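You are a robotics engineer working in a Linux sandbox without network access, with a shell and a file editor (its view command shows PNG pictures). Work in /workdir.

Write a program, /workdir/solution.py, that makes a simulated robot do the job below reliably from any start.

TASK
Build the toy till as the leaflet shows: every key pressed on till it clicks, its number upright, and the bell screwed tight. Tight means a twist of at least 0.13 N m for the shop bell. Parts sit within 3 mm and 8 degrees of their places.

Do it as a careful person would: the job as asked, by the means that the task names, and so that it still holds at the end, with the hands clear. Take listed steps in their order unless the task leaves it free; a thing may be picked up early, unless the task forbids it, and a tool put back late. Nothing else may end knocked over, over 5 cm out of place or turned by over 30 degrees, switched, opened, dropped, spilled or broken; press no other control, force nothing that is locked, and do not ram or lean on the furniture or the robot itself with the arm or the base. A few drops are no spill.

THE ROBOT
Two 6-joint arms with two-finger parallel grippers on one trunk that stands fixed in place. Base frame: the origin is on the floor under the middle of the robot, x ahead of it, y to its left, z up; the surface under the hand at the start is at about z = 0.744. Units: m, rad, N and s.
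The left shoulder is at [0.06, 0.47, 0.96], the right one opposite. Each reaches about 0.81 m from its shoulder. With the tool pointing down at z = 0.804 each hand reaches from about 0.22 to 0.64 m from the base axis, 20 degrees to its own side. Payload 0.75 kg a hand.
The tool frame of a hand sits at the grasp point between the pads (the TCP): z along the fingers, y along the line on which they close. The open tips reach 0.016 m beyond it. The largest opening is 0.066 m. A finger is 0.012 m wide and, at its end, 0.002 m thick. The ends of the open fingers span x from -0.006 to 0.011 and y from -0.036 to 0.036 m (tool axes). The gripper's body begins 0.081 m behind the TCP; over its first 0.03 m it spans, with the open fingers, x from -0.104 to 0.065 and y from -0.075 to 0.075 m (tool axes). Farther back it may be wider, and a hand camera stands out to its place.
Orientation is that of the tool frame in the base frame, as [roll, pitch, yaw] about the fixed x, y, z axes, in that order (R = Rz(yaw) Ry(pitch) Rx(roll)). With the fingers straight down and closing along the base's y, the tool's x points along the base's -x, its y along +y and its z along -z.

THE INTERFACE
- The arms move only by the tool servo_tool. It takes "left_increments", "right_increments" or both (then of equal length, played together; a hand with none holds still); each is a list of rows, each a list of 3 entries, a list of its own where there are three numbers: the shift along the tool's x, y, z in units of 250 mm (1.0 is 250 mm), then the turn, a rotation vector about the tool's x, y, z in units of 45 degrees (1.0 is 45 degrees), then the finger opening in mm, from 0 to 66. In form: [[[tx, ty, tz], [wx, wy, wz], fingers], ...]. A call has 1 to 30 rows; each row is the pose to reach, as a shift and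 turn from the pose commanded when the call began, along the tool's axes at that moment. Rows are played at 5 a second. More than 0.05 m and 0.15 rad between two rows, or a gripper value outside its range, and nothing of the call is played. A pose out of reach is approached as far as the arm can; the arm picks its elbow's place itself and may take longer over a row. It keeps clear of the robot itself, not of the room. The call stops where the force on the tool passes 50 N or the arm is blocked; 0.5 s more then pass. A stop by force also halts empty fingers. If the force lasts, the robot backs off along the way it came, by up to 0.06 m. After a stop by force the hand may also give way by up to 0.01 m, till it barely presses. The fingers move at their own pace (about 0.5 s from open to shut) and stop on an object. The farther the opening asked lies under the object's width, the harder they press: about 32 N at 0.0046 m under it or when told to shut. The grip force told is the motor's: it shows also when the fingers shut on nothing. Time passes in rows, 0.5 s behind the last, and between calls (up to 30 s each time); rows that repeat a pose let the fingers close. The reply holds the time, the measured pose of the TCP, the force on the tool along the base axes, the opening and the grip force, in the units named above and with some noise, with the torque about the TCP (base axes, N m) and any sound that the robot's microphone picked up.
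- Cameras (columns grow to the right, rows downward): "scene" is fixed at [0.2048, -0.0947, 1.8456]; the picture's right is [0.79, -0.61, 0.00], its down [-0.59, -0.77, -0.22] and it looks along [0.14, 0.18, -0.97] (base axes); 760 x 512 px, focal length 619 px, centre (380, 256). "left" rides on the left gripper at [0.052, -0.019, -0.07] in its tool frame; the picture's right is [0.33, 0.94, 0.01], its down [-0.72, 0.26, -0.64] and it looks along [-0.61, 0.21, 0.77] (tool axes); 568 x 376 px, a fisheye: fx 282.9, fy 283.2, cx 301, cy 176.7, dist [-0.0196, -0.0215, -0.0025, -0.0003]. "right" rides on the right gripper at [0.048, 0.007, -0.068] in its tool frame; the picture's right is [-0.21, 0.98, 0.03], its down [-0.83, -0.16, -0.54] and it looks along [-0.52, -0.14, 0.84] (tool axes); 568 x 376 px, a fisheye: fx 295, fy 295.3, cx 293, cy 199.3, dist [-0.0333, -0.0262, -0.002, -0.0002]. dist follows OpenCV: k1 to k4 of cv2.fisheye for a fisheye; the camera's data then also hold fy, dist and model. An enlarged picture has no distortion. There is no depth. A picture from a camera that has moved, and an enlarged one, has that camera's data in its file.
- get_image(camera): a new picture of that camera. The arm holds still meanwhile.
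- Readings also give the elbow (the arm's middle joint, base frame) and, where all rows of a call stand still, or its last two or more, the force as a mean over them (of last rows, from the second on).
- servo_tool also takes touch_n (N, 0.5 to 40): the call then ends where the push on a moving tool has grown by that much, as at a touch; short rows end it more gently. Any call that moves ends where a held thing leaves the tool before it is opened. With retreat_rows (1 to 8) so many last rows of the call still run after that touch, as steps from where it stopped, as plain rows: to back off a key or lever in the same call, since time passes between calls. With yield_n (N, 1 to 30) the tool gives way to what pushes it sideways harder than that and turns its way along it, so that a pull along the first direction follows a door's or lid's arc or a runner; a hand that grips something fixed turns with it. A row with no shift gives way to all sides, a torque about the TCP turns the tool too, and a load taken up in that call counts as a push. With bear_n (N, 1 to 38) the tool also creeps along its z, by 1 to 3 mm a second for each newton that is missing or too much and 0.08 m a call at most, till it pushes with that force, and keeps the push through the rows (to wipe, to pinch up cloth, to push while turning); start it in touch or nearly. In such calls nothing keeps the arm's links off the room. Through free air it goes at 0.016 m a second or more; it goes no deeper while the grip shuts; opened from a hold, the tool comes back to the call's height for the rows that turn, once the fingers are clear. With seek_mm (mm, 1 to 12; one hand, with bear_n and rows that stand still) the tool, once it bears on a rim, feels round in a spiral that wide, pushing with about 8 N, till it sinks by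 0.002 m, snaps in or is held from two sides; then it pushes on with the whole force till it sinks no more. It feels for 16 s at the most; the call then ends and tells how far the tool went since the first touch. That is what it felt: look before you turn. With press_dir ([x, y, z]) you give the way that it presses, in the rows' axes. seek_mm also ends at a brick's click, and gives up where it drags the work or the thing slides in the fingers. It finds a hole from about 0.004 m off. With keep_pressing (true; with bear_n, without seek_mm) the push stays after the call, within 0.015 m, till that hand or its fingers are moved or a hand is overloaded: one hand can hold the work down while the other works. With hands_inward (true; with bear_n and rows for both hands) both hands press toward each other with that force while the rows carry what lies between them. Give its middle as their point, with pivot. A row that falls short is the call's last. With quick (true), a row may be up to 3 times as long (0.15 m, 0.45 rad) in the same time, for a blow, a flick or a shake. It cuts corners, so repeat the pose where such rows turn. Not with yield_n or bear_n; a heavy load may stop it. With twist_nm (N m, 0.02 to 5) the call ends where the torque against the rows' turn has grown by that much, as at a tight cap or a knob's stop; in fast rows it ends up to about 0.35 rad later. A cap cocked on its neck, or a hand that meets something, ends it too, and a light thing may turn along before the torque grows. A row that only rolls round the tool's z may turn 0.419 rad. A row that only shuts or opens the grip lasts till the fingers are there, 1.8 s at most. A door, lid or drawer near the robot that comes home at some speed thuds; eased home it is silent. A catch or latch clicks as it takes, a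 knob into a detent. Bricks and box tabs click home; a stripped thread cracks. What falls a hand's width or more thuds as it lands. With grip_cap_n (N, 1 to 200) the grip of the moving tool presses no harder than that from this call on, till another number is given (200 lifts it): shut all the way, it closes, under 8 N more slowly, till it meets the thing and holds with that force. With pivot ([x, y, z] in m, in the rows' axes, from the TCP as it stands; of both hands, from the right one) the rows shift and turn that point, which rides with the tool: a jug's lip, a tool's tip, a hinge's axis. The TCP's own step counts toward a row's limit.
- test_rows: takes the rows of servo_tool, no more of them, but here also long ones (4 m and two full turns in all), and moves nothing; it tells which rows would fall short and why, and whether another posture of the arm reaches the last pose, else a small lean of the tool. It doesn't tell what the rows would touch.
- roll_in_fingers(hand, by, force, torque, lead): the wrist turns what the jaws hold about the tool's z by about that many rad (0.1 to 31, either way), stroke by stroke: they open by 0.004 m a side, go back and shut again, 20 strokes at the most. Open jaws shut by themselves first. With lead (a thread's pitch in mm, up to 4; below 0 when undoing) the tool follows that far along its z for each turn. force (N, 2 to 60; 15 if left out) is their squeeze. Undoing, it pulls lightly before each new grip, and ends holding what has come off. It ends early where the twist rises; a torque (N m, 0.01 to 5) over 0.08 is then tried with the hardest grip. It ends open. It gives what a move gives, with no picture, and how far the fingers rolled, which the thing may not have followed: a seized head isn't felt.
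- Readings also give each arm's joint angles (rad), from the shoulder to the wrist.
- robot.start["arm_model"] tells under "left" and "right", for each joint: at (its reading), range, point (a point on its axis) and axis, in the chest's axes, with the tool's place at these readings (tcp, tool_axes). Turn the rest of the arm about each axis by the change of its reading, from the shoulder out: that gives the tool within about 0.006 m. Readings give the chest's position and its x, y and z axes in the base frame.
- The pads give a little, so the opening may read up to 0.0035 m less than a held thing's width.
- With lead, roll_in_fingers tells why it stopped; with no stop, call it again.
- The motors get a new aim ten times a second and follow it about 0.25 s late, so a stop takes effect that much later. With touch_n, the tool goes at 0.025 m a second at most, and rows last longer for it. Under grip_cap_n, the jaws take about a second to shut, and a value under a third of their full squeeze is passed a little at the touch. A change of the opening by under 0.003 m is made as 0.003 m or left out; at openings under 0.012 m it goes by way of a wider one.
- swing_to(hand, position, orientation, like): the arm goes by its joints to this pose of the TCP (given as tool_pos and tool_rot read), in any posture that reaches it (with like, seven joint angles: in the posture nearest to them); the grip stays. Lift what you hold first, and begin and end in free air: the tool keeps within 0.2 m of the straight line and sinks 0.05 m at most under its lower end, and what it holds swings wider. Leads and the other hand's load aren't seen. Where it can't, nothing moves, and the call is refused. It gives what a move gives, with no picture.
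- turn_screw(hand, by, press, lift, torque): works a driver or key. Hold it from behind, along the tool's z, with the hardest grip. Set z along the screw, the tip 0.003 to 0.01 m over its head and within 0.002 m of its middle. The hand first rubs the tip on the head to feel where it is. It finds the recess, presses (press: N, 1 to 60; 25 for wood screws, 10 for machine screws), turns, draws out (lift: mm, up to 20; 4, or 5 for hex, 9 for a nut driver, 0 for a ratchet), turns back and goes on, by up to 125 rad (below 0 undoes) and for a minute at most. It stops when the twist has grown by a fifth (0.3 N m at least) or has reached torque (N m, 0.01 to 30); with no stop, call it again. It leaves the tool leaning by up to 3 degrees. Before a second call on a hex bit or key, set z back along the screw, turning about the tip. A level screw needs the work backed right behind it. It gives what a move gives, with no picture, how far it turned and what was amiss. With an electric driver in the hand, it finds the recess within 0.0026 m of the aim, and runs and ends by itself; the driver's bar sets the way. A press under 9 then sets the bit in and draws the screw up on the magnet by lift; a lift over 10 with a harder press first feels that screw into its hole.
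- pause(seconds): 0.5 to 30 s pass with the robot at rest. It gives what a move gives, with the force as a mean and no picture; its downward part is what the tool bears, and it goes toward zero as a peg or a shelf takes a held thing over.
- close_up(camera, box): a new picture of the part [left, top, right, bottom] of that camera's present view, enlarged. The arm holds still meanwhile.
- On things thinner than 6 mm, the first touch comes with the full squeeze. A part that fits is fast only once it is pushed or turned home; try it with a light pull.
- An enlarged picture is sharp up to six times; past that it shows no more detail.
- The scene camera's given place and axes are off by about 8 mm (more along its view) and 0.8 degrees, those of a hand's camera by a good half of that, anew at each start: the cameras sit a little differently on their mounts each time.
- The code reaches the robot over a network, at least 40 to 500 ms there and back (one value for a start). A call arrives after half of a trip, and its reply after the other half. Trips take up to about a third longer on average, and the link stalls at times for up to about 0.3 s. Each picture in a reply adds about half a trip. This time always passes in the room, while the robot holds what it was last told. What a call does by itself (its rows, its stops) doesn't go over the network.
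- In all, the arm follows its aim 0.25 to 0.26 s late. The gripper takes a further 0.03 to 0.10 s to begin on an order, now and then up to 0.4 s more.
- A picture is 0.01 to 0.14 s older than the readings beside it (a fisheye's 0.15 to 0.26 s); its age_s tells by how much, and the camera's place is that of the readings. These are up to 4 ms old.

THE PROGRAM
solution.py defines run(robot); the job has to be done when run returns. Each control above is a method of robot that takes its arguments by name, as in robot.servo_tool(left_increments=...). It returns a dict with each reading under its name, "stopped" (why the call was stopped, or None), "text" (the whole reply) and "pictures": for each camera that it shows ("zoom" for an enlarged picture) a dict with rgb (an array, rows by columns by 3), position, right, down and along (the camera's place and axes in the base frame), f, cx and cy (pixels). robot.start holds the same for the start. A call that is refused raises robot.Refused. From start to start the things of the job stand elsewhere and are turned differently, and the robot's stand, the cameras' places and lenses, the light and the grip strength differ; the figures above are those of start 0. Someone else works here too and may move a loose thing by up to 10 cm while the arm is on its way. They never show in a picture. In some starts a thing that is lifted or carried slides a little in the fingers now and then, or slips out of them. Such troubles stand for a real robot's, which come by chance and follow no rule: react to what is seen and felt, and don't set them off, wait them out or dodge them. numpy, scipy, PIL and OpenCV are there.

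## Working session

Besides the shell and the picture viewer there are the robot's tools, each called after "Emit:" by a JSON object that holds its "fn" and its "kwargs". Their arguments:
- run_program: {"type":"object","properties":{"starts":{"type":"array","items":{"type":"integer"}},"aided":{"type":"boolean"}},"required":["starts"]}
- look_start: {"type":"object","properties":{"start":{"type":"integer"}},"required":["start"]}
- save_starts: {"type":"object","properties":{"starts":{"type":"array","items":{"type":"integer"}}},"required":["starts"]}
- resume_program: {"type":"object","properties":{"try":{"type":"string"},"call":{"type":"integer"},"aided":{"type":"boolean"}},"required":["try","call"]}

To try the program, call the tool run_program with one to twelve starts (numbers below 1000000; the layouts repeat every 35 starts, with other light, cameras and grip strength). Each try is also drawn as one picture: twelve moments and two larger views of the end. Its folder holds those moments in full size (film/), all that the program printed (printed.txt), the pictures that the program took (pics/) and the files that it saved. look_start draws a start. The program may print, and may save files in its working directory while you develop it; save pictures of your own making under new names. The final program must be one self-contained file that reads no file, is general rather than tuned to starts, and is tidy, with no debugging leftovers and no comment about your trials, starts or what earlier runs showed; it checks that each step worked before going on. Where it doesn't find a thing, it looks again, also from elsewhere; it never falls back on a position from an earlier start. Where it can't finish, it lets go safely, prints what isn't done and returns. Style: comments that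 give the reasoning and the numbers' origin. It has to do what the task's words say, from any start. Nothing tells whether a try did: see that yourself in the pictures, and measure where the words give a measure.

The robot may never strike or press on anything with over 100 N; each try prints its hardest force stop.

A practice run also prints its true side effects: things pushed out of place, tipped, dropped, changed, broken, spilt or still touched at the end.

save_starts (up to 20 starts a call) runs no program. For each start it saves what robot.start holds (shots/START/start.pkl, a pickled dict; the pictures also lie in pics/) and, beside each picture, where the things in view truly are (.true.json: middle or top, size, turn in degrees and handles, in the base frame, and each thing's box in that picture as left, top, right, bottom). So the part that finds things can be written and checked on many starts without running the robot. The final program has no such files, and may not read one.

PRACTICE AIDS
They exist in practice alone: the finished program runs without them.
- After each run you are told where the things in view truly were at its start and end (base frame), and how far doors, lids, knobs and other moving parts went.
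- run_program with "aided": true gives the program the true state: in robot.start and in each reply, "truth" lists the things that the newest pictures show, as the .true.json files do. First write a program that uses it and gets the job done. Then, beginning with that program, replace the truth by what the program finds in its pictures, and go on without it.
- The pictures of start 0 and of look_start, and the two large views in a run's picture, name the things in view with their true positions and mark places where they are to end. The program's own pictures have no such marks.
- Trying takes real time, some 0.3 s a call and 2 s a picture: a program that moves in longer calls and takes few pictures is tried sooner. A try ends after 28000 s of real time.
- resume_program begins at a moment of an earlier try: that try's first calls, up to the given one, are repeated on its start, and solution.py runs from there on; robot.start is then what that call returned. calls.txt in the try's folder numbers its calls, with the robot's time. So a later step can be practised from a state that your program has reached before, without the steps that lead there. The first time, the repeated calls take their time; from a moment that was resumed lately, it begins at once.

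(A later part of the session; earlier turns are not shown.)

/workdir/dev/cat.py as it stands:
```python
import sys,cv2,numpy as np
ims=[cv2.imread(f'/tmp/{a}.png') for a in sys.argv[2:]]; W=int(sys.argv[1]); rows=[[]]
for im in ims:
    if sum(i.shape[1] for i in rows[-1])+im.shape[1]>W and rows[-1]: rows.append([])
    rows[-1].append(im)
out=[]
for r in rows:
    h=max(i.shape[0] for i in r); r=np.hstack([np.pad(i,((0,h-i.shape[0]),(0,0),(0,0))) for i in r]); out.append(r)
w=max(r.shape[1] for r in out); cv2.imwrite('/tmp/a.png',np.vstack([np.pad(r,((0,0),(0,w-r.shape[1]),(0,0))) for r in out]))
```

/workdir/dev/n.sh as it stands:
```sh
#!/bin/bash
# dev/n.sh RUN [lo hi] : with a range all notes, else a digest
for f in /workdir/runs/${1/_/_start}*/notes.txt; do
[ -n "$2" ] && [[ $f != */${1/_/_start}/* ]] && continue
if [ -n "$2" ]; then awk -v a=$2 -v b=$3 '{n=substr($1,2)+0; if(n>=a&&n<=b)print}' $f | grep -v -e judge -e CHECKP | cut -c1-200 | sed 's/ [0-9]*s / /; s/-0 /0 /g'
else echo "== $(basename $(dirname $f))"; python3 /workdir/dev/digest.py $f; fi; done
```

```bash
cd /workdir && cat src/e_arm.py; cat dev/devtail.py; cat dev/show.py
```

```text
# ---------------------------------------------------------------- moving an arm

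OPEN = 66 * MM
REST = np.array([0, -0.35, 1.95, 0, 1.35, 0])        # folded up over its own side, clear of the other arm
STIFFNESS = np.array([43, 265, 227, 78, 37, 20])     # of the joints, in N m per rad
DOWN = np.diag([-1.0, 1, -1])        # fingers down, camera on the robot's side


class Arm:
    """Drives one arm in joint space. q is where the motors are; adding the offsets gives the true angles."""

    def __init__(self, robot, hand):
        self.robot, self.hand, self.chain = robot, hand, Chain(robot.start, hand)
        self.heard, self.other = "", None            # the sounds of its calls; the other arm
        self.read(robot.start)
        self.aim, self.aim_known, self.opening = self.q.copy(), False, OPEN
        self.part = self.held = None                 # what it holds, and that part's pose in the tool's frame
        self.span, self.origin = 0.0, None           # the fingers' gap when they took it, and where it lay
        self.load = 0.0                              # the weight borne, in N
        # A joint rests short of its aim by sag * lever + friction * direction + drift (rad); all are learnt on the way.
        self.habit = np.array([[0, 5, 0], [42, 12, 0], [38, 6.5, 0], [0, 2.7, 0], [0, 2.2, 0], [0, 3.5, 0]]) * 1e-3
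        self.doubt = np.array([np.diag([s, f, 0]) for s, f in zip([0, 12, 12, 10, 10, 0], [2, 4, 3, 1.5, 1.5, 2])]) ** 2 * 1e-6

    def read(self, reply):
        self.reply = reply
        self.q = self.chain.ik_many(told_pose(reply, self.hand)[None])[0][0]
        self.gap = reply[self.hand + "_finger_gap"]
        self.heard += "".join(line for line in reply["text"].splitlines() if line.startswith("heard"))
        return reply

    @property
    def angles(self):
        return self.q + self.chain.offsets

    @property
    def tool(self):
        return self.chain.fk(self.angles)

    @property
    def holding(self):
        return self.part is not None and self.gap > self.span / 2

    def hull(self, opening):
        """Points on the fingers, the gripper and its camera, in the tool's frame."""
        finger = FINGER_POINTS + [0, opening / 2, 0]
        return np.vstack([finger, finger * [1, -1, 1], GRIPPER_POINTS, CAMERA_POINTS + self.chain.mount[:3, 3]])

    def near(self, T):
        """Joint angles for the pose; where it is out of reach, for one drawn back toward the rest pose."""
        step = step_to(T, self.chain.fk(np.r_[self.chain.ik_many(T[None])[0][0, 0], REST[1:]])) * [1, 1, 1, 0, 0, 0]
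        angles, ok = self.chain.ik_many(np.array([nudge(T, step * s) for s in np.linspace(0, 0.5, 26)]), -4 * MM)
        return angles[ok.argmax()].clip(LOW - 0.02, HIGH + 0.02)

    def strain(self, poses, spare):
        """How ill each tool pose suits the arm: 0 is easy; infinite where it, or 4 cm over it, is out of reach."""
        q, ok = self.chain.ik_many(poses, spare)
        above = poses.copy()
        above[:, 2, 3] += 0.04
        ok &= self.chain.ik_many(above, spare - 2 * MM)[1]
        straightness = (0.48 / np.maximum(q[:, 2] - self.chain.crank, 0.1)) ** 4          # a stretched arm aims badly
        return np.where(ok, np.sum(((2 * q - LOW - HIGH) / (HIGH - LOW)) ** 6, 1) * 0.5 + 0.02 * q[:, 5] ** 2 + straightness, np.inf)

    def levers(self, q):
        """How fast the arm's weight, taken to sit in the wrist, rises with each joint (m per rad)."""
        return self.chain.jacobian(q, apply(self.chain.fk(q), [0, 0, -0.13]))[2]

    def lead(self, q, direction):
        lead = self.habit[:, 0] * self.levers(q) + self.habit[:, 1] * direction + self.habit[:, 2]
        return lead + self.load * self.chain.jacobian(q)[2] / STIFFNESS if self.load else lead

    def beyond(self, force):
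        """How far past their angles the soft joints must be aimed for the fingertips to press with this force."""
        return self.chain.jacobian(self.angles, apply(self.tool, FINGERTIP))[:3].T @ force / STIFFNESS

    def learn(self, direction):
        """One step of a Kalman filter for each joint that has moved freely in a known direction."""
        features = np.c_[self.levers(self.q), direction, np.ones(6)]
        fading = np.array([1, 1, 0.85])
        for j in np.flatnonzero(np.abs(direction) > 0.99):
            self.habit[j] *= fading
            self.doubt[j] = self.doubt[j] * np.outer(fading, fading) + np.diag([0.0003, 0.0002, 0.0016]) ** 2
            gain = self.doubt[j] @ features[j]
            gain /= features[j] @ gain + 0.003 ** 2
            self.habit[j] += gain * np.clip(self.aim[j] - self.q[j] - self.habit[j] @ features[j], -0.012, 0.012)
            self.doubt[j] -= np.outer(gain, features[j] @ self.doubt[j])

    def rows(self, aims):
        back = inv(self.chain.fk(self.aim))
        steps = [back @ self.chain.fk(aim) for aim in aims]
        return [[list(D[:3, 3] / 0.25), list(turn_of(D) / (45 * DEG)), float(self.opening / MM)] for D in steps]

    def play(self, aims, **options):
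        """Sends joint aims as rows, in calls that turn less than half a turn. Tells why it stopped, if it did."""
        pairs, aims = zip([self.aim, *aims], aims), []
        for a, b in pairs:                           # a row may go 0.05 m and 0.15 rad, a quick one three times as far
            step = step_to(self.chain.fk(a), self.chain.fk(b)) / (3 if options.get("quick") else 1)
            aims += list(np.linspace(a, b, 2 + int(max(norm(step[:3]) / 0.045, norm(step[3:]) / 0.14)))[1:])
        while aims:
            turned = np.cumsum(np.abs(np.diff([self.aim] + aims[:30], axis=0)).sum(1))
            count = max(1, np.searchsorted(turned, 3.0))
            part, aims = aims[:count], aims[count:]
            reply = self.read(self.robot.servo_tool(**{self.hand + "_increments": self.rows(part)}, **options))
            self.aim = np.array(part[-1])
            self.aim_known &= "out of reach" not in reply["text"]
            if reply["stopped"]:
                self.lose_aim()
                return reply["stopped"]
        return None

    def lose_aim(self):
        """After a stop the robot has changed both arms' aims by itself; the next swing sets one anew."""
        for arm in (self, self.other):
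            arm.aim, arm.aim_known = arm.q + arm.lead(arm.q, 0), False

    def check(self, stopped):
        if stopped:
            raise Trouble(f"the {self.hand} arm was stopped: {stopped}")

    def swing(self, angles):
        q = angles - self.chain.offsets
        aim = q + self.lead(q, np.clip((q - self.q) / 0.005, -1, 1))
        T = self.chain.fk(aim)
        try:
            reply = self.read(self.robot.swing_to(
                hand=self.hand, position=list(T[:3, 3]), like=list(np.insert(aim * self.chain.sign, 2, 0)),
                orientation=list(Rotation.from_matrix(T[:3, :3]).as_euler("xyz"))))
        except self.robot.Refused:
            self.check(self.follow([[angles]], 0.1))
            return
        self.aim, self.aim_known = aim, True
        if reply["stopped"]:
            self.lose_aim()

    def paced(self, qs, speed):
        """Motor angles, row by row, along a path: at up to speed m/s, easing in and out, and resting at its end."""
        tools = [self.chain.fk(q) for q in qs]
        steps = np.array([step_to(A, B) for A, B in zip(tools, tools[1:])])
        turned = np.maximum(norm(steps[:, 3:]), np.abs(np.diff(qs, axis=0)).max(1))
        way = np.r_[0, np.cumsum(np.maximum(norm(steps[:, :3]), 0.18 * turned) + 1e-9)]
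        count = int(np.ceil(way[-1] / (0.2 * speed))) + 2
        pace = np.minimum(1, np.minimum(np.arange(1, count + 1) / 2, (np.arange(count, 0, -1) - 0.5) / 3))
        marks = way[-1] * np.r_[np.cumsum(pace) / pace.sum(), 1]
        return np.array([np.interp(marks, way, column) for column in qs.T]).T

    def follow(self, legs, speed=0.3, learn=True, push=None, **options):
        """Goes along legs, each a list of true joint angles, leading sag and friction.

        With push, a force in N, the fingertips then press with that force for a moment and ease off again.
        """
        aims, first, last, direction = [], self.q, self.q, np.zeros(6)
        for leg in legs:
            first, qs = last, np.vstack([last, leg - self.chain.offsets])
            if leg is legs[-1] or np.ptp(qs, axis=0).max() > 0.005:
                for q in self.paced(qs, speed):
                    direction, last = np.clip(direction + (q - last) / 0.002, -1, 1), q
                    aims.append(q + self.lead(q, direction))
        if push is not None:
            aims += [aims[-1] + self.beyond(push) * share for share in (0.35, 0.7, 1, 1, 0.4, 0, 0)]
        stopped = self.play(aims, quick=speed > 0.1, **options)
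        if learn and push is None and not stopped and self.aim_known and not self.load:
            self.learn(direction * (np.abs(last - first) > 0.015))
        return stopped

    def line(self, T, speed=0.1, **options):
        """Takes the tool straight to the true pose T."""
        step = step_to(self.tool, T)
        shares = np.linspace(0, 1, 2 + int(norm(step[:3]) / 0.01))[1:]
        angles, ok = self.chain.ik_many(np.array([nudge(self.tool, step * s) for s in shares]), -4 * MM)
        if not ok.all():
            raise Trouble(f"the {self.hand} hand can't reach that far")
        return self.follow([angles], speed, **options)

    def rise(self, by, speed=0.08):
        """Draws the tool straight up, as far as the arm's reach allows."""
        self.check(self.follow([[self.near(raised(self.tool, dz)) for dz in np.linspace(0, by, 6)[1:]]], speed))

    def trim(self, T):
        """One small move of those joints that are off the true pose T; the others rest in the middle of their friction."""
        miss = self.chain.ik_many(T[None])[0][0] - self.angles
        effect = np.abs(miss) * np.maximum(norm(self.chain.jacobian(self.q)[:3].T), 0.05)
        direction = np.sign(miss) * (effect > 0.4 * MM)
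        aim = self.q + miss * np.abs(direction) + self.lead(self.q, direction)
        self.check(self.play([self.aim + (aim - self.aim) * s for s in (0.65, 1, 1)]))
        self.learn(direction)

    def grip(self, opening, rows=1, **options):
        self.opening = float(np.clip(opening, 0, OPEN))
        return self.play([self.aim] * rows, **options)

    def fingers(self):
        """The fingers as bodies in the camera's frame."""
        return [(FINGERS[side], inv(self.chain.mount) @ pose([0, side * self.gap / 2, 0])) for side in (1, -1)]

    def look(self, points):
        """An enlarged picture that holds these points of the room, as far as the camera sees them."""
        lens, size = self.chain.lens, np.array(self.chain.frame_size)
        seen = apply(inv(self.tool @ self.chain.mount), points)
        angle = np.minimum(np.arctan2(norm(seen[:, :2]), seen[:, 2]), 52 * DEG)
        bent = angle * (1 + angle[:, None] ** [2, 4, 6, 8] @ lens["dist"])
        px = unit(seen[:, :2] + 1e-9) * bent[:, None] * lens["f"] + [lens["cx"], lens["cy"]]
        low, high = np.clip(px.min(0), 0, size - 60), np.clip(px.max(0), 60, size)
        box = [int(v) for v in (*low, *np.maximum(high, low + 60))]
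        data = self.robot.close_up(camera=self.hand, box=box)["pictures"]["zoom"]
        self.q = self.chain.ik_many((told_camera(data) @ inv(self.chain.told_mount))[None])[0][0]
        return Picture(data, self.tool @ self.chain.mount, self.fingers())

    def look_at(self, point, radius):
        camera = self.tool @ self.chain.mount
        across = np.linalg.svd([point - camera[:3, 3]])[2][1:]
        return self.look(point + circle(radius, 0, count=12)[:, :2] @ across)

# ======== development harness (never part of the final program)
import pickle as _pk, time as _tm, os as _os, traceback as _tb
_ST={'n':0,'t':0,'fits':0}
def _fmt(v):
    if isinstance(v,np.ndarray) and v.shape==(4,4): return '<%.1f %.1f %.1f y%.1f t%.1f>'%(*(v[:3,3]*1e3),yaw_of(v)/DEG if v[2,2]>-0.5 else np.arctan2(v[1,0],v[0,0])/DEG,np.arccos(np.clip(v[2,2],-1,1))/DEG)
    if isinstance(v,(np.ndarray,list,tuple)): return '['+' '.join(_fmt(x) for x in v)+']'
    if isinstance(v,(float,np.floating)): return '%.3g'%v if abs(v)>=10 else '%.2g'%round(v,2)
    return str(v)
def note(*a):
    with open('notes.txt','a') as f: print('#%d %.0fs'%(_ST['n'],_ST['t']),*[_fmt(v) for v in a],file=f)
class _Rec:
    def __init__(s,r): s._r=r; s.start=r.start; s.Refused=r.Refused
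    def __getattr__(s,name):
        def call(**k):
            r=getattr(s._r,name)(**k); _ST['n']+=1; _ST['t']=r.get('t',_ST['t'])
            with open('calls.pkl','ab') as f: _pk.dump((_ST['n'],name,k,{a:b for a,b in r.items() if a!='pictures'}),f)
            extra=[l for l in r['text'].split('\n') if not l.startswith(('t:','left_','right_','chest','left joints','right joints','stops so far'))]
            if name not in('close_up','get_image','test_rows') and (extra or r['stopped']): note('  REPLY',name,extra)
            return r
        return call
_look=Arm.look
def _look2(self,points):
    pic=_look(self,points); pic.n=_ST['n']
    d={k:v for k,v in pic.__dict__.items() if k in('pose','f','centre','n')}
    d.update(hand=self.hand,q=self.q,gap=self.gap,mount=self.chain.mount,file=max((f for f in _os.listdir('pics') if f.endswith('zoom.png')),key=lambda f:int(f.split('_')[0])) if _os.path.isdir('pics') and any(f.endswith('zoom.png') for f in _os.listdir('pics')) else None)
    if d['file'] is None: d['png']=cv2.imencode('.png',pic.rgb)[1]
    with open('looks.pkl','ab') as f: _pk.dump(d,f)
    return pic
Arm.look=_look2
_fit=fit_shape
def fit_shape(pic,solids,*a,**k):
    fit=_fit(pic,solids,*a,**k)
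    if fit.found is not None and hasattr(pic,'n'):
        with open('fits.pkl','ab') as f: _pk.dump((pic.n,len(solids),fit.share,fit.T,pic.pixels(apply(fit.T,fit.found[0])).astype(np.float16),fit.found[4]),f)
    return fit
def _state(cell):
    return dict(cell={k:v for k,v in cell.__dict__.items() if k not in('robot','arms','parts')},start=_ST['start'],
        arms={h:({k:(v.name if k=='part' and v else v) for k,v in a.__dict__.items() if k not in('robot','chain','reply','other')},a.chain.__dict__) for h,a in cell.arms.items()},
        parts={n:{**{k:getattr(p,k) for k in('pose','score','clicked','done')},'on':p.on and p.on.name} for n,p in cell.parts.items()})
def checkpoint(cell,tag):
    import zlib
    _os.makedirs('cp',exist_ok=True); open('cp/%d.pkl'%_ST['n'],'wb').write(zlib.compress(_pk.dumps(_state(cell)),1)); note('CHECKPOINT',tag)
def restore(cls,robot,path):
    import zlib
    d=_pk.loads(zlib.decompress(open(path,'rb').read())); st=d['start']; now=robot.start; robot.start=_ST['start']=st
    for p in st['pictures'].values(): p['rgb']=np.zeros(p['shape'],np.uint8)
    c=cls(robot); c.__dict__.update(d['cell']); c.parts=kit(c.scale); _ST['n']=int(path.split('/')[-1][:-4])
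    for n,v in d['parts'].items(): c.parts[n].__dict__.update(v); c.parts[n].on=c.parts.get(v.get('on'))
    for h,(a,ch) in d['arms'].items():
        c.arms[h].__dict__.update(a); c.arms[h].chain.__dict__.update(ch); c.arms[h].part=c.parts.get(a['part'])
        if a['habit'].shape[1]==2: c.arms[h].habit=np.pad(a['habit'],((0,0),(0,1))); c.arms[h].doubt=np.pad(a['doubt'],((0,0),(0,1),(0,1)))
    for p in st['pictures'].values(): del p['rgb']
    if 'left_tool_pos' in now:
        for a in c.arms.values(): a.read(now)
    return c
_run=run
def run(robot):
    t0=_tm.time(); c0=_tm.process_time()
    _ST['start']={**robot.start,'pictures':{c:{**{k:v for k,v in p.items() if k!='rgb'},'shape':p['rgb'].shape} for c,p in robot.start['pictures'].items()}}
    try: _run(_Rec(robot))
    except Exception: note(_tb.format_exc()); print('EXC',_tb.format_exc()[-100:])
    import resource; print('real %.0f s, cpu %.0f s, %d MB'%(_tm.time()-t0,_tm.process_time()-c0,resource.getrusage(0).ru_maxrss/1024))
# usage: show.py RUN cols scale n1 n2 a-b ... : looks with their last fits per shape -> /tmp/a.png
exec(open('/workdir/dev/common.py').read())
run,cols,sc=sys.argv[1],int(sys.argv[2]),float(sys.argv[3]); want=[]
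run=[r.split('/')[-1] for r in sorted(glob.glob('/workdir/runs/'+run.replace('_','_start')))][0]
for a in sys.argv[4:]: want+=list(range(int(a.split('-')[0]),int(a.split('-')[-1])+1))
try: F=stream(f'/workdir/runs/{run}/fits.pkl')
except FileNotFoundError: F=[]
out=[]
for p in looks(run,min(want),max(want)):
    if p.n not in want: continue
    im=p.rgb.copy(); G={}
    for f in F:
        if f[0]==p.n and (f[1] not in G or f[2]>=G[f[1]][2]-0.1): G[f[1]]=f
    for f in G.values():
        for u,k in zip(f[4].astype(float),f[5]): cv2.circle(im,(int(round(u[0]*8)),int(round(u[1]*8))),8,(0,255,0) if k else (255,0,255),-1,cv2.LINE_AA,3)
    im=np.ascontiguousarray(im[::-1,::-1]); cv2.putText(im,'#%d '%p.n+' '.join('%.2f'%f[2] for f in G.values()),(5,25),0,0.8,(255,255,0),2); out.append(im)
mont(out,cols,scale=sc)
```

```bash
cd /workdir && dev/n.sh 031_72 0 200 | grep -e post -e roll -e TROUB -e find | head -40; echo ======; dev/n.sh 031_77 0 2000 | grep -e post -e roll -e TROUB -e find | head -60
```

```text
#60 identify [0.19 0.44 0.76] 0.04 post 0.77
#61 identify [0.19 0.56 0.76] 0.06 roll 0
#62 identify [0.22 0.71 0.76] 0.06 roll 0
#90 identify [0.73 0.09 0.76] 0.08 roll 0
#110 identify [0.19 0.33 0.76] 0.06 roll 0
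#112 identify [0.19 0.5 0.76] 0.07 roll 0
#140 identify [0.72 0.22 0.76] 0.02 roll 0
#141 identify [0.41 -0.13 0.76] 0.01 roll 0
#149 identify [0.2 -0.34 0.76] 0.08 roll 0
#150 identify [0.19 -0.45 0.76] 0.07 roll 0
#151 identify [0.2 -0.4 0.76] 0.05 roll 0
#152 identify [0.28 -0.74 0.76] 0.06 roll 0
#153 identify [0.15 -0.42 0.76] 0.07 roll 0
#154 identify [0.34 -0.49 0.76] 0.03 roll 1
======
#67 identify [0.23 0.65 0.75] 0.07 post 0.61
#71 identify [0.22 0.69 0.75] 0.02 post 0.57
#81 identify [0.68 0.67 0.75] 0.06 roll 0
#86 identify [0.75 0.51 0.75] 0.09 post 0
#115 identify [0.21 0.09 0.75] 0.04 roll 0
#116 identify [0.31 0.01 0.75] 0.02 roll 0
#117 identify [0.2 0.05 0.75] 0.01 roll 0
#118 identify [0.18 -0.01 0.75] 0.02 roll 0
#122 identify [0.58 -0.11 0.75] 0.06 roll 0
#123 identify [0.31 0.01 0.75] 0.02 roll 0
#124 identify [0.7 0.23 0.75] 0.03 roll 0
#133 identify [0.2 -0.35 0.75] 0.04 roll 0
#134 identify [0.18 -0.51 0.75] 0.05 post 0.6
#135 identify [0.18 -0.46 0.75] 0.06 post 0.6
#136 identify [0.18 -0.4 0.75] 0.03 roll 0
#137 identify [0.24 -0.5 0.75] 0.04 post 0.55
#138 identify [0.24 -0.33 0.75] 0.03 roll 0
#139 identify [0.24 -0.55 0.75] 0.04 post 0.52
#153 identify [0.49 -0.27 0.75] 0.04 post 0.77
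#154 identify [0.72 -0.19 0.75] 0.02 roll 0
#160 identify [0.43 -0.2 0.75] 0.03 roll 0
#161 identify [0.47 -0.27 0.75] 0.03 roll 0
#162 identify [0.52 -0.11 0.75] 0.03 roll 0
#168 identify [0.2 -0.22 0.75] 0.08 roll 0
#169 identify [0.18 -0.39 0.75] 0.05 roll 0
#170 identify [0.45 -0.2 0.75] 0.04 roll 0
#171 identify [0.18 -0.33 0.75] 0.05 roll 0
#172 identify [0.25 -0.53 0.75] 0.02 roll 0
#173 identify [0.24 -0.5 0.75] 0.04 roll 0
#174 identify [0.15 -0.17 0.75] 0.02 roll 0
#178 identify [0.2 -0.09 0.75] 0.09 roll 0
#179 identify [0.54 -0.09 0.75] 0.08 roll 0
#180 identify [0.23 0.04 0.75] 0.08 roll 0
#181 identify [0.44 -0.22 0.75] 0.02 roll 0
#182 identify [0.45 -0.06 0.75] 0.02 roll 0
#183 identify [0.31 0.01 0.75] 0.02 roll 0
#184 identify [0.24 -0.23 0.75] 0.03 roll 0
#185 identify [0.24 -0.26 0.75] 0.03 roll 0
#186 identify [0.2 0.01 0.75] 0.01 roll 0
#190 identify [0.44 -0.22 0.75] 0.03 roll 0
#191 identify [0.47 -0.27 0.75] 0.03 roll 0.84
#192 identify [0.44 0.19 0.75] 0.02 roll 0
#199 identify [0.24 0.66 0.75] 0.07 roll 0
#200 identify [0.18 0.64 0.75] 0.06 roll 0
#201 identify [0.17 0.69 0.75] 0.06 roll 0
#202 identify [0.21 0.61 0.75] 0.06 roll 0
#203 identify [0.21 0.51 0.75] 0.06 roll 0
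#206 identify [0.66 0.64 0.75] 0.08 roll 0
#207 identify [0.67 0.47 0.75] 0.03 roll 0
#210 identify [0.68 0.67 0.75] 0.04 roll 0
#211 identify [0.64 0.52 0.75] 0.06 roll 0
#212 identify [0.64 0.52 0.75] 0.06 roll 0
#215 identify [0.61 0.57 0.75] 0.04 roll 0
#216 identify [0.7 0.17 0.75] 0.03 roll 0
#217 identify [0.65 0.12 0.75] 0.03 roll 0
#218 identify [0.69 0.19 0.75] 0.06 roll 0
#219 identify [0.69 0.49 0.75] 0.03 roll 0
#220 identify [0.67 0.46 0.75] 0.03 roll 0
#221 identify [0.7 0.12 0.75] 0.06 roll 0
#224 identify [0.61 0.57 0.75] 0.05 roll 0
```

```bash
cd /workdir && export OMP_NUM_THREADS=1; python3 dev/show.py 031_77 3 0.55 67 134 135 153 161 191; cp /tmp/a.png /tmp/1.png; python3 dev/show.py 031_72 3 0.55 59 60 154; cp /tmp/a.png /tmp/2.png; python3 dev/cat.py 1300 1 2; cat src/b_parts.py; sed -n 1,30p src/b_models.py
```

```text
# The printed signs as pen strokes: x,y in mm on the key's top, strokes parted by semicolons.
STROKES = {
    "0": "0,5 2,4 3,1 3,-1 2,-4 0,-5 -2,-4 -3,-1 -3,1 -2,4 0,5; -4,-7.3 4,-7.3",
    "1": "-2,3 0,5 0,-5; -2,-5 2,-5",
    "2": "-3,3 -2,5 1,5 3,3 2,0 -2,-3 -3,-5 3,-5",
    "3": "-3,3 -1,5 1,5 3,3 2,1 0,0 2,-1 3,-3 1,-5 -1,-5 -3,-3",
    "4": "2,-5 2,5 1,5 -3.5,-2.7 3.5,-2.7",
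    "5": "2.5,5 -2,5 -3,0 0,1 2,0 3,-2 2,-4.5 0,-5 -3,-4",
    "6": "3,4 1,5 -1,5 -3,1 -3,-2 -1,-5 1,-5 3,-2 2,1 -1,1 -3,-1; -4,-7.3 4,-7.3",
    "7": "-3,5 3,5 0,-1 -1,-5",
    "8": "0,0 2,1 3,3 1,5 -1,5 -3,3 -2,1 2,-1 3,-3 1,-5 -1,-5 -3,-3 -2,-1 0,0; -4,-7.3 4,-7.3",
    "9": "-3,-4 -1,-5 1,-5 3,-1 3,2 1,5 -1,5 -3,2 -2,-1 1,-1 3,1; -4,-7.3 4,-7.3",
    "total": "-4.5,2.6 4.5,2.6; -4.5,-2.6 4.5,-2.6",
}
X, Y, Z = np.eye(3)


def sign_image(name):
    """The sign at 2 px a mm, 18 mm square."""
    image = np.zeros((144, 144), np.float32)
    for stroke in STROKES[name].split(";"):
        points = np.array([pair.split(",") for pair in stroke.split()], float)
        cv2.polylines(image, [np.int32(points * 8 + 72)], False, 1, 10 if points[0, 1] < -7 else 16)
    return cv2.GaussianBlur(cv2.resize(image, (36, 36), interpolation=cv2.INTER_AREA), (0, 0), 0.8)


SIGNS = {name: sign_image(name) for name in STROKES}


def turns(axis, count, flip=None):
    """Equal turns about an axis; with flip, each also after a half turn about that other axis."""
    flips = [np.eye(3)] if flip is None else [np.eye(3), turn(flip * np.pi)]
    return np.array([pose(R=turn(axis * 2 * np.pi * k / count) @ F) for F in flips for k in range(count)])


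class Part:
    """One piece of the kit: its shape, how it is held, where it belongs, and where it is.

    grips: (point, closing axis, width, how far the fingertips pass the point), in mm;
    twins: turns that leave it as good as it was; lookalikes: turns that leave its outline as it was;
    rests: the ways it can lie, as (turn, the yaw after which that repeats), the usual one first.
    """

    def __init__(self, name, colour, scale, solids, place, grips, rests, twins=turns(Z, 1), lookalikes=turns(Z, 1)):
        self.name, self.colour, self.scale = name, colour, scale
        self.solids = [solid.resized(scale) for solid in solids]
        self.points = np.vstack([solid.points for solid in self.solids])
        self.points = self.points[ConvexHull(self.points).vertices]
        self.middle = (self.points.min(0) + self.points.max(0)) / 2
        self.radius = norm(self.points - self.middle).max()
        self.place = pose(np.array(place) * MM * scale)
        self.twins, self.lookalikes = twins, lookalikes
        # A grasp is the tool's pose in the part's frame: each grip from every side, but no two that twins make alike.
        self.grasps, self.widths = np.zeros((0, 4, 4)), []
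        for (point, axis, width, beyond), way, angle in itertools.product(grips, (1, -1), np.arange(0, 360, 7.5)):
            R = turn(axis * angle * DEG) @ np.c_[np.cross(way * axis, -Z if axis[2] == 0 else Y), way * axis, -Z if axis[2] == 0 else Y]
            tip = FINGERTIP * [name != "bell", 1, 1]             # the bell has to turn on the wrist's own axis
            grasp = pose((point + R[:, 2] * beyond) * MM * scale - R @ tip, R)
            if not np.any(np.abs((twins @ grasp)[:, None] - self.grasps).max((2, 3)) < 1e-6):
                self.grasps, self.widths = np.r_[self.grasps, [grasp]], np.r_[self.widths, width * MM * scale]
        self.rests = [(pose([0, 0, -(self.points @ R[2]).min()], R), period * DEG) for R, period in rests]
        self.done = self.clicked = False
        self.tried = []                              # the tool's x at failed attempts; the next had better come from another side
        self.lose()

    def lose(self):
        """pose: where it is; score: how good that sighting was; on: the rack or the till, if it rides on one."""
        self.pose, self.score, self.on = None, 0.0, None

    def __str__(self):
        return f"key {self.name}" if self.name in STEMS else f"{self.name} coin" if self.name in SLOTS else self.name


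def kit(scale):
    """The till, the rack in which the coins come, and then the pieces in the leaflet's order."""
    level, on_side, on_end = np.eye(3), Rx(90 * DEG), Ry(90 * DEG)
    parts = [Part("till", "red", scale, TILL, (0, 0, 0),
                  [((*STEMS[name], 55), axis, 8.75, 3) for name, axis in (("total", X), ("9", X), ("9", Y), ("6", X), ("6", Y))],
                  [(level, 360)]),
             Part("rack", "wood", scale, [block("wood", 151.3, 41.4, 0, 13, 3, bevel=0.5)], (0, 0, 0), [], [(level, 180)])]

    shape = [block("yellow", 150, 112, 3, 34, 5.5), block("yellow", 150, 112, 2, 3, 1.5), block(None, 146, 108, 0, 2),
             lathed("blue", ((6.4, -56), (9.1, -73), (6.6, -78)), 1, (0, 0, 18))]
    shape += [block("shade", 45.5, 103.2, 34, 34.02, 0, x) for x in (-48.85, 0, 48.85)]
    grips = [((0, y, 20), X, 51.8, 4) for y in (-24, -12, 0)]                           # across both dividers
    grips += [((x, y, 22), Y, 4, 3) for x, y in ((-49, -54), (49, -54), (0, 54))]       # by the front or back wall
    grips += [((x, 0, 22), X, 3, 3) for x in (-73.3, 73.3)]                             # by a side wall
    parts.append(Part("drawer", "yellow", scale, shape, (0, -24.7, SILL), grips, [(level, 360)], lookalikes=turns(Z, 2)))

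    dome = [(17 * np.cos(a), 5.5 + 9.3 * np.sin(a)) for a in np.linspace(0, 1.4, 6)]
    shape = [lathed("chrome", ((17, -7), (17, 5.5))), lathed("chrome", dome, edges=False),
             lathed("chrome", ((2.5, 14.5), (3.1, 20), (2, 21.4)), edges=False)]
    parts.append(Part("bell", "chrome", scale, shape, (*STUD, 65.4), [((0, 0, 0), Y, 34, 3.5)], [(level, 1)], turns(Z, 24)))

    for name in [*"".join(KEY_ROWS), "total"]:
        colour = "green" if name == "total" else "blue" if name in "789" else "yellow" if name in "456" else "grey"
        shape = [block(colour, 20.85, 56.85 if name == "total" else 20.85, -7.5, 7.5, 2.85, bevel=1)]
        common = name, colour, scale, shape, (*STEMS[name], DECK + 7.5)
        if name == "total":
            parts.append(Part(*common, [((0, 0, 0), X, 21, 3.5), ((0, 0, 0), Y, 57, 3.5)], [(level, 180), (on_end, 180)],
                              turns(Z, 2), turns(Z, 2, X)))
        else:
            parts.append(Part(*common, [((0, 0, 0), axis, 21, 3.5) for axis in (X, Y)], [(level, 90), (on_side, 180)],
                              lookalikes=turns(Z, 4, X)))

    for name, colour in (("brown", "brown"), ("silver", "grey"), ("gold", "brown")):
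        y, r = SLOTS[name][0], SLOTS[name][1] / 2
        shape = [lathed(colour, ((r - 0.7, -2.5), (r, -1.8), (r, 1.8), (r - 0.7, 2.5)), 1)]
        parts.append(Part(name, colour, scale, shape, (80, y, DECK + r), [((0, 0, 0), Y, 5, -2.5), ((0, 0, 0), X, 2 * r, -2.5)],
                          [(on_side, 1), (level, 180)], turns(Y, 48, Z)))
        coin = parts[-1]                             # gripped by its rim, a standing coin is squeezed out of the fingers
        safe = (coin.widths < 0.01) | (np.abs(coin.grasps[:, 1, 2]) > 0.55)
        coin.grasps, coin.widths = coin.grasps[safe], coin.widths[safe]

    shape = [lathed("grey", ((15.8, -16), (15.8, 16)), 0), lathed("blue", ((3, -28), (3.9, -27), (3.9, 27), (3, 28)), 0)]
    parts.append(Part("roll", "grey", scale, shape, (*FORKS, 70.6), [((0, 0, 0), Y, 31.6, 7)], [(level, 180)], turns(X, 2, Z)))

    shape = [Solid("grey", ring(19, 19, -21.4, 1), ring(22, 22, -19.9, 1.8), ring(22, 22, 17.3, 1.8), ring(19, 19, 18.8, 1)),
             block("grey", 14, 14, -33, -21.4), block("grey", 14, 14, 18.8, 33, bevel=2)]
    parts.append(Part("post", "grey", scale, shape, (*SOCKET, SOCKET_TOP + 21.4), [((0, 0, 3), Y, 22, 6)],
                      [(level, 90), (on_side, 360)], turns(Z, 4)))

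    shape = [block("blue", 84, 24, -20, 20, 3, bevel=1.5)]
    parts.append(Part("display", "blue", scale, shape, (*SOCKET, SOCKET_TOP + 60.2), [((0, 0, 0), Y, 24, 3), ((0, 0, 0), Z, 40, 3)],
                      [(level, 180), (on_side, 180), (on_end, 180)], lookalikes=turns(Z, 2, X)))
    return {part.name: part for part in parts}


# ---------------------------------------------------------------- the kit's shapes

# What tells a colour from its surroundings: weights on the step in log red, green and blue
# across its outline, and a weight on the step's size for colours that may be lighter or darker.
LOOKS = {
    "red": (2, -2, 0, 0), "cream": (-2, 2, 0, 0), "dark": (-2.5, 0, 0, 0), "shade": (-2, -2, 0, 0),
    "blue": (-2, 0, 2, 0), "yellow": (0, 2, -2, 0), "green": (-2.5, 2.5, 0, 0), "wood": (3, 0, -3, 0),
    "brown": (0, 0, 0, 3), "grey": (0, 0, 0, 7), "chrome": (0, 0, 0, 10),
}


class Solid:
    """A convex piece of a shape, from points in mm. Without a look it only hides or is in the way."""

    def __init__(self, look, *rings, edges=True):
        self.look, self.edges, self.points = look, edges, np.vstack(rings) * MM
        self.planes = np.unique(ConvexHull(self.points).equations.round(7), axis=0)
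        self.middle = (self.points.min(0) + self.points.max(0)) / 2
        self.radius = norm(self.points - self.middle).max()

    def resized(self, scale):
        return Solid(self.look, self.points * scale / MM, edges=self.edges)

    def moved(self, T, edges=True):
        return Solid(self.look, apply(T, self.points) / MM, edges=self.edges and edges)


def ring(width, depth, z, radius=0.0, x=0.0, y=0.0):
```

View /tmp/a.png

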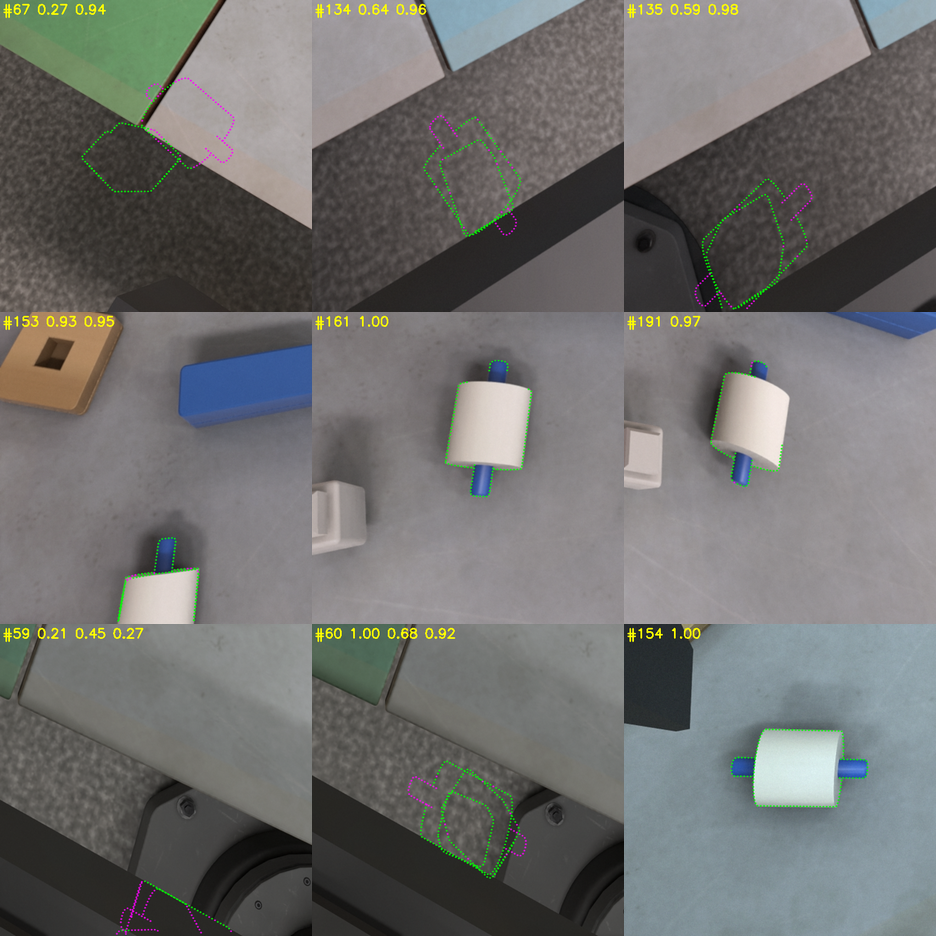

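```bash
cd /workdir && cat dev/t_find.py; cat src/c_vision.py; ls runs
```

```text
# replays the survey's wide pictures of runs (no close-ups): t_find.py RUN.. 
exec(open('/workdir/dev/common.py').read())
out=[]
def note(*a):
    if a[0]=='coin' or a[0]=='judge' and a[1]=='rack': J.append(' '.join(_fmt(v) for v in a[1:4]))
for run in sys.argv[1:]:
    run=run.replace('_','_start'); c=cell_at(run); J=[]
    for p in list(c.parts.values())[1:]: p.lose()
    L=looks(run); W=[p for a,p in zip(L,L[1:]) if norm((a.pose-p.pose)[:3,3])>0.01][-18:]
    class A: look_at=lambda s,*a:p
    t0=time.time(); src=None
    for p in W:
        b=[c.parts[n].score for n in SLOTS]
        c.look_round(A(),None,[q for q in c.parts.values() if q.name not in SLOTS])
        if b!=[c.parts[n].score for n in SLOTS]: src=p
    TR=truth(int(run.split('start')[1])%35,c.till.pose)
    for q in c.pieces:
        if q.pose is None and 0:
            for p in W:
                if q.pose is None: c.comb(A(),Overview(p,c.table),q)
            print('combed',q.name)
    print(run,'%.0fs'%(time.time()-t0),*[f'{q.name}:{q.score:.2f}'+('' if q.pose is None or q.name not in TR or norm((apply(q.pose,q.middle)-TR[q.name][:3,3])[:2])<.007 else '!%.0f'%(1e3*norm((apply(q.pose,q.middle)-TR[q.name][:3,3])[:2]))) for q in c.parts.values()])
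    print('till',_fmt(c.parts['post'].pose),_fmt(c.parts['bell'].pose))
    print('   ',' | '.join(J[:12]))
    if src:
        p=src; im=p.rgb.copy(); r=c.parts['rack']
        for q in [r]+[c.parts[n] for n in SLOTS if c.parts[n].pose is not None]:
            T=inv(p.pose)@q.pose
            for u in p.pixels(apply(T,outline(p,(q.solids,T),c.hiding(p,[q]),5)[0])): im[int(round(u[1])),int(round(u[0]))]=(255,0,0)
        T=inv(p.pose)@r.pose; k=int(.19*p.f/T[2,3]); out.append(cv2.resize(cv2.getRectSubPix(im,(k,k),tuple(p.pixels(T[:3,3]))),(380,380))[::-1,::-1])
mont(out,3)


# ---------------------------------------------------------------- fitting shapes to pictures

class Picture:
    """An enlarged (so undistorted) picture, with the best estimate of its camera's pose."""

    def __init__(self, data, camera_pose, fingers=()):
        self.rgb, self.pose, self.fingers = data["rgb"], camera_pose, list(fingers)
        self.f, self.centre = data["f"], np.array([data["cx"], data["cy"]]) - 0.5
        self.size = np.array(self.rgb.shape[1::-1])
        # In logarithms, light and colour cast drop out of the step across an edge.
        self.log = np.log(cv2.GaussianBlur(self.rgb.astype(np.float32), (0, 0), 0.7) + 12)
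        self.blurs = {}

    def blurred(self, sigma):
        if sigma not in self.blurs:
            self.blurs[sigma] = cv2.GaussianBlur(self.log, (0, 0), sigma)
        return self.blurs[sigma]

    def forget(self):
        """Drops the image and keeps its geometry."""
        self.rgb = self.log = self.blurs = None

    def pixels(self, points):
        """Pixels of points given in the camera's frame."""
        return points[..., :2] / np.maximum(points[..., 2:], MM) * self.f + self.centre

    def rays(self, pixels):
        flat = (pixels - self.centre) / self.f
        return np.concatenate([flat, np.ones_like(flat[..., :1])], -1)

    def inside(self, pixels, margin=0):
        return np.all((pixels >= margin) & (pixels <= self.size - 1 - margin), -1)


def sample(image, pixels):
    flat = pixels.reshape(pixels.shape[0], -1, 2).astype(np.float32)
    out = cv2.remap(image, flat, None, cv2.INTER_LINEAR, borderMode=cv2.BORDER_REPLICATE)
    return out.reshape(pixels.shape[:-1] + image.shape[2:])


def first_hits(rays, bodies):
    """Depth and number of the first solid on each camera ray; bodies are (solids, pose)."""
    depth, which, count = np.full(len(rays), np.inf), np.full(len(rays), -1), 0
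    for solids, T in bodies:
        origin, ways = inv(T)[:3, 3], rays @ T[:3, :3]
        along = unit(ways)
        for solid in solids:
            to = solid.middle - origin
            near = np.flatnonzero(to @ to - (along @ to) ** 2 < solid.radius ** 2)
            if len(near):
                rate = ways[near] @ solid.planes[:, :3].T + 1e-15
                t = -(solid.planes[:, :3] @ origin + solid.planes[:, 3]) / rate
                enter, leave = np.where(rate < 0, t, 0).max(1), np.where(rate > 0, t, np.inf).min(1)
                hit = (enter < leave) & (enter < depth[near])
                depth[near[hit]], which[near[hit]] = enter[hit], count
            count += 1
    return depth, which


def before_camera(points, T):
    """The corners of a convex solid at pose T, cut off 1 cm before the camera."""
    depth = apply(T, points)[:, 2] - 0.01
    front, back = depth > 0, depth <= 0
    share = depth[front, None] / (depth[front, None] - depth[back])
    cuts = points[front, None] + share[..., None] * (points[back] - points[front, None])
    return np.vstack([points[front], cuts.reshape(-1, 3)])


def outline(pic, body, others, spacing):
    """Points on the visible outlines of a body's solids: model points, picture normals, owners."""
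    solids, T = body
    points, normals, owners = [np.zeros((0, 3))], [np.zeros((0, 2))], [np.zeros(0, int)]
    for k, solid in enumerate(solids):
        model = before_camera(solid.points, T)
        if solid.look is None or len(model) < 4:
            continue
        corners = apply(T, model)
        px = pic.pixels(corners)
        a = cv2.convexHull(px.astype(np.float32), returnPoints=False)[:, 0]
        b = np.roll(a, -1)
        length = norm(px[b] - px[a]) + 1e-9
        ends = np.cumsum(length)
        at = np.arange(spacing / 2, min(ends[-1], 4000 * spacing), spacing)
        side = np.searchsorted(ends, at)
        a, b, share = a[side], b[side], 1 - (ends[side] - at) / length[side]
        share = share * corners[a, 2] / (share * corners[a, 2] + (1 - share) * corners[b, 2])
        points.append(model[a] + share[:, None] * (model[b] - model[a]))
        normals.append((px[b] - px[a])[:, ::-1] * [1, -1] / length[side, None])
        owners.append(np.full(len(at), k))
    points, normals, owners = np.vstack(points), np.vstack(normals), np.concatenate(owners)
    keep = pic.inside(pic.pixels(apply(T, points)), 4)
    points, normals, owners = points[keep], normals[keep], owners[keep]
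    seen = apply(T, points)
    px, n = pic.pixels(seen), len(points)
    bodies = [body] + list(others)
    depth, which = first_hits(pic.rays(np.vstack([px - 1.5 * normals, px + 3 * normals])), bodies)
    looks = np.array([s.look or "" for b in bodies for s in b[0]] + ["behind"])
    # An edge counts where its own colour lies inside, and outside another one that is no nearer.
    keep = (looks[which[:n]] == looks[owners]) & (looks[which[n:]] != looks[owners])
    keep &= depth[n:] > seen[:, 2] * (1 - 12 / pic.f) - MM
    keep &= np.array([s.edges for s in solids])[owners]
    return points[keep], normals[keep], owners[keep]


def edge_strength(step, weights):
    """How well colour steps (inside less outside) suit each point's look; 1 is a clear edge."""
    shape = (len(weights),) + (1,) * (step.ndim - 2)
    signed = np.sum(step * weights[:, :3].reshape(*shape, 3), -1)
    return signed + weights[:, 3].reshape(shape) * norm(step)


def best_shift(pic, px, normals, weights, reach):
    """The shift of the whole outline, up to reach pixels, that puts it on the clearest edges."""
    some = slice(None, None, max(1, len(px) // 160))
    px, normals, weights = px[some], normals[some], weights[some]
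    grain = max(reach / 14, 1.5)
    log = pic.blurred(0.75 * 1.5 ** round(np.log(grain / 1.5) / np.log(1.5)))
    line = np.arange(-round(reach / grain), round(reach / grain) + 1) * grain
    shifts = np.stack(np.meshgrid(line, line), -1).reshape(-1, 2)
    at, side = px[:, None] + shifts, grain * normals[:, None]
    strength = edge_strength(sample(log, at - side) - sample(log, at + side), weights)
    score = np.mean(np.clip(strength, -0.5, 1.5) * pic.inside(at), 0)
    score *= 1 - 0.15 * (norm(shifts) / reach) ** 2
    return shifts[score.argmax()], grain, score.max()


def edge_peaks(pic, px, normals, weights, reach):
    """Offsets and strengths of the edges met along each normal, within reach pixels."""
    line = np.arange(-reach - 3, reach + 4)
    at = px[:, None] + line[:, None] * normals[:, None]
    along = normals[:, None, ::-1] * [-1, 1]
    profile = sum(sample(pic.log, at + k * along) for k in (-1.5, 0, 1.5)) / 3
    step = (profile[:, :-4] + profile[:, 1:-3] - profile[:, 3:-1] - profile[:, 4:]) / 2
    strength = edge_strength(step, weights)
    a, b, c = strength[:, :-2], strength[:, 1:-1], strength[:, 2:]
    peak = (b >= a) & (b > c) & (b > 0.35) & pic.inside(at[:, 3:-3], 2)
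    offsets = line[3:-3] + np.clip(0.5 * (a - c) / np.minimum(a - 2 * b + c, -1e-9), -0.5, 0.5)
    return offsets, np.where(peak, np.minimum(b, 1.5), 0)


class Fit:
    """A shape's pose in the camera's frame, the share of its outline found, and how sure the pose is."""

    def __init__(self, T, share=0.0, information=np.zeros((6, 6)), found=None):
        self.T, self.share, self.information, self.found = T, share, information, found


def belief(spread, axes=np.eye(3)):
    """A prior from standard deviations of shift and turn in a frame in which the shape has these axes."""
    both = np.kron(np.eye(2), axes[:3, :3])
    return both.T @ np.diag(1 / np.square(spread)) @ both


def fit_shape(pic, solids, guess, prior, reach, others=(), slack=0.25 * MM):
    """Moves the guessed pose till the shape's outlines lie on the picture's edges.

    prior: how sure the guess is (inverse covariance of shift and turn in the shape's axes);
    reach: how far off the guess may be, across the view; others: bodies that may hide it.
    """
    T = guess
    points, normals, owners = outline(pic, (solids, T), others, 7)
    if len(points) < 12:
        return Fit(guess)
    looks = np.array([LOOKS.get(s.look, (0, 0, 0, 0)) for s in solids])
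    seen = apply(T, points)
    per_m = pic.f / np.median(seen[:, 2])
    fine = max(slack * per_m, 0.7)
    shift, grain, _ = best_shift(pic, pic.pixels(seen), normals, looks[owners], reach * per_m)
    T = shifted(T, np.r_[shift / per_m, 0])
    wide = max(2.5 * grain, 4 * fine)
    for widths in ([wide, wide, wide * 0.7], np.geomspace(wide * 0.6, 1.5 * fine, 4), [1.5 * fine, fine, fine]):
        points, normals, owners = outline(pic, (solids, T), others, 6)
        if len(points) < 12:
            return Fit(guess)
        start = pic.pixels(apply(T, points))
        offsets, strengths = edge_peaks(pic, start, normals, looks[owners], int(2.5 * widths[0]) + 1)
        rows = np.arange(len(points))
        for width in widths:
            seen = apply(T, points)
            misses = offsets - np.sum((pic.pixels(seen) - start) * normals, 1)[:, None]
            merit = strengths * np.exp(-0.5 * (misses / (1.5 * width)) ** 2)
            best = merit.argmax(1)
            miss, weight = misses[rows, best], np.minimum(merit[rows, best], 1)
            slope = np.c_[normals, -np.sum(normals * seen[:, :2], 1) / seen[:, 2]] * pic.f / seen[:, 2:]
            slope = slope @ T[:3, :3]
            J = np.c_[slope, np.cross(points, slope)]
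            # Neighbouring points err alike, so about four of them count as one reading.
            Jw = J * (weight / (4 * width * fine))[:, None]
            information = Jw.T @ J
            T = nudge(T, np.linalg.solve(information + prior, Jw.T @ miss + prior @ step_to(T, guess)))
    good = (strengths[rows, best] > 0) & (np.abs(miss) < 2 * fine)
    found = points, normals, owners, start + offsets[rows, best, None] * normals, good
    return Fit(T, good.mean(), information, found)
029_start36
029_start60
029_start61
029_start63
029_start64
029_start65
029_start66
029_start67
030_start36
030_start60
030_start61
030_start63
030_start64
030_start65
030_start66
030_start67
031_start70
031_start72
031_start73
031_start74
031_start75
031_start76
031_start77
031_start78
```

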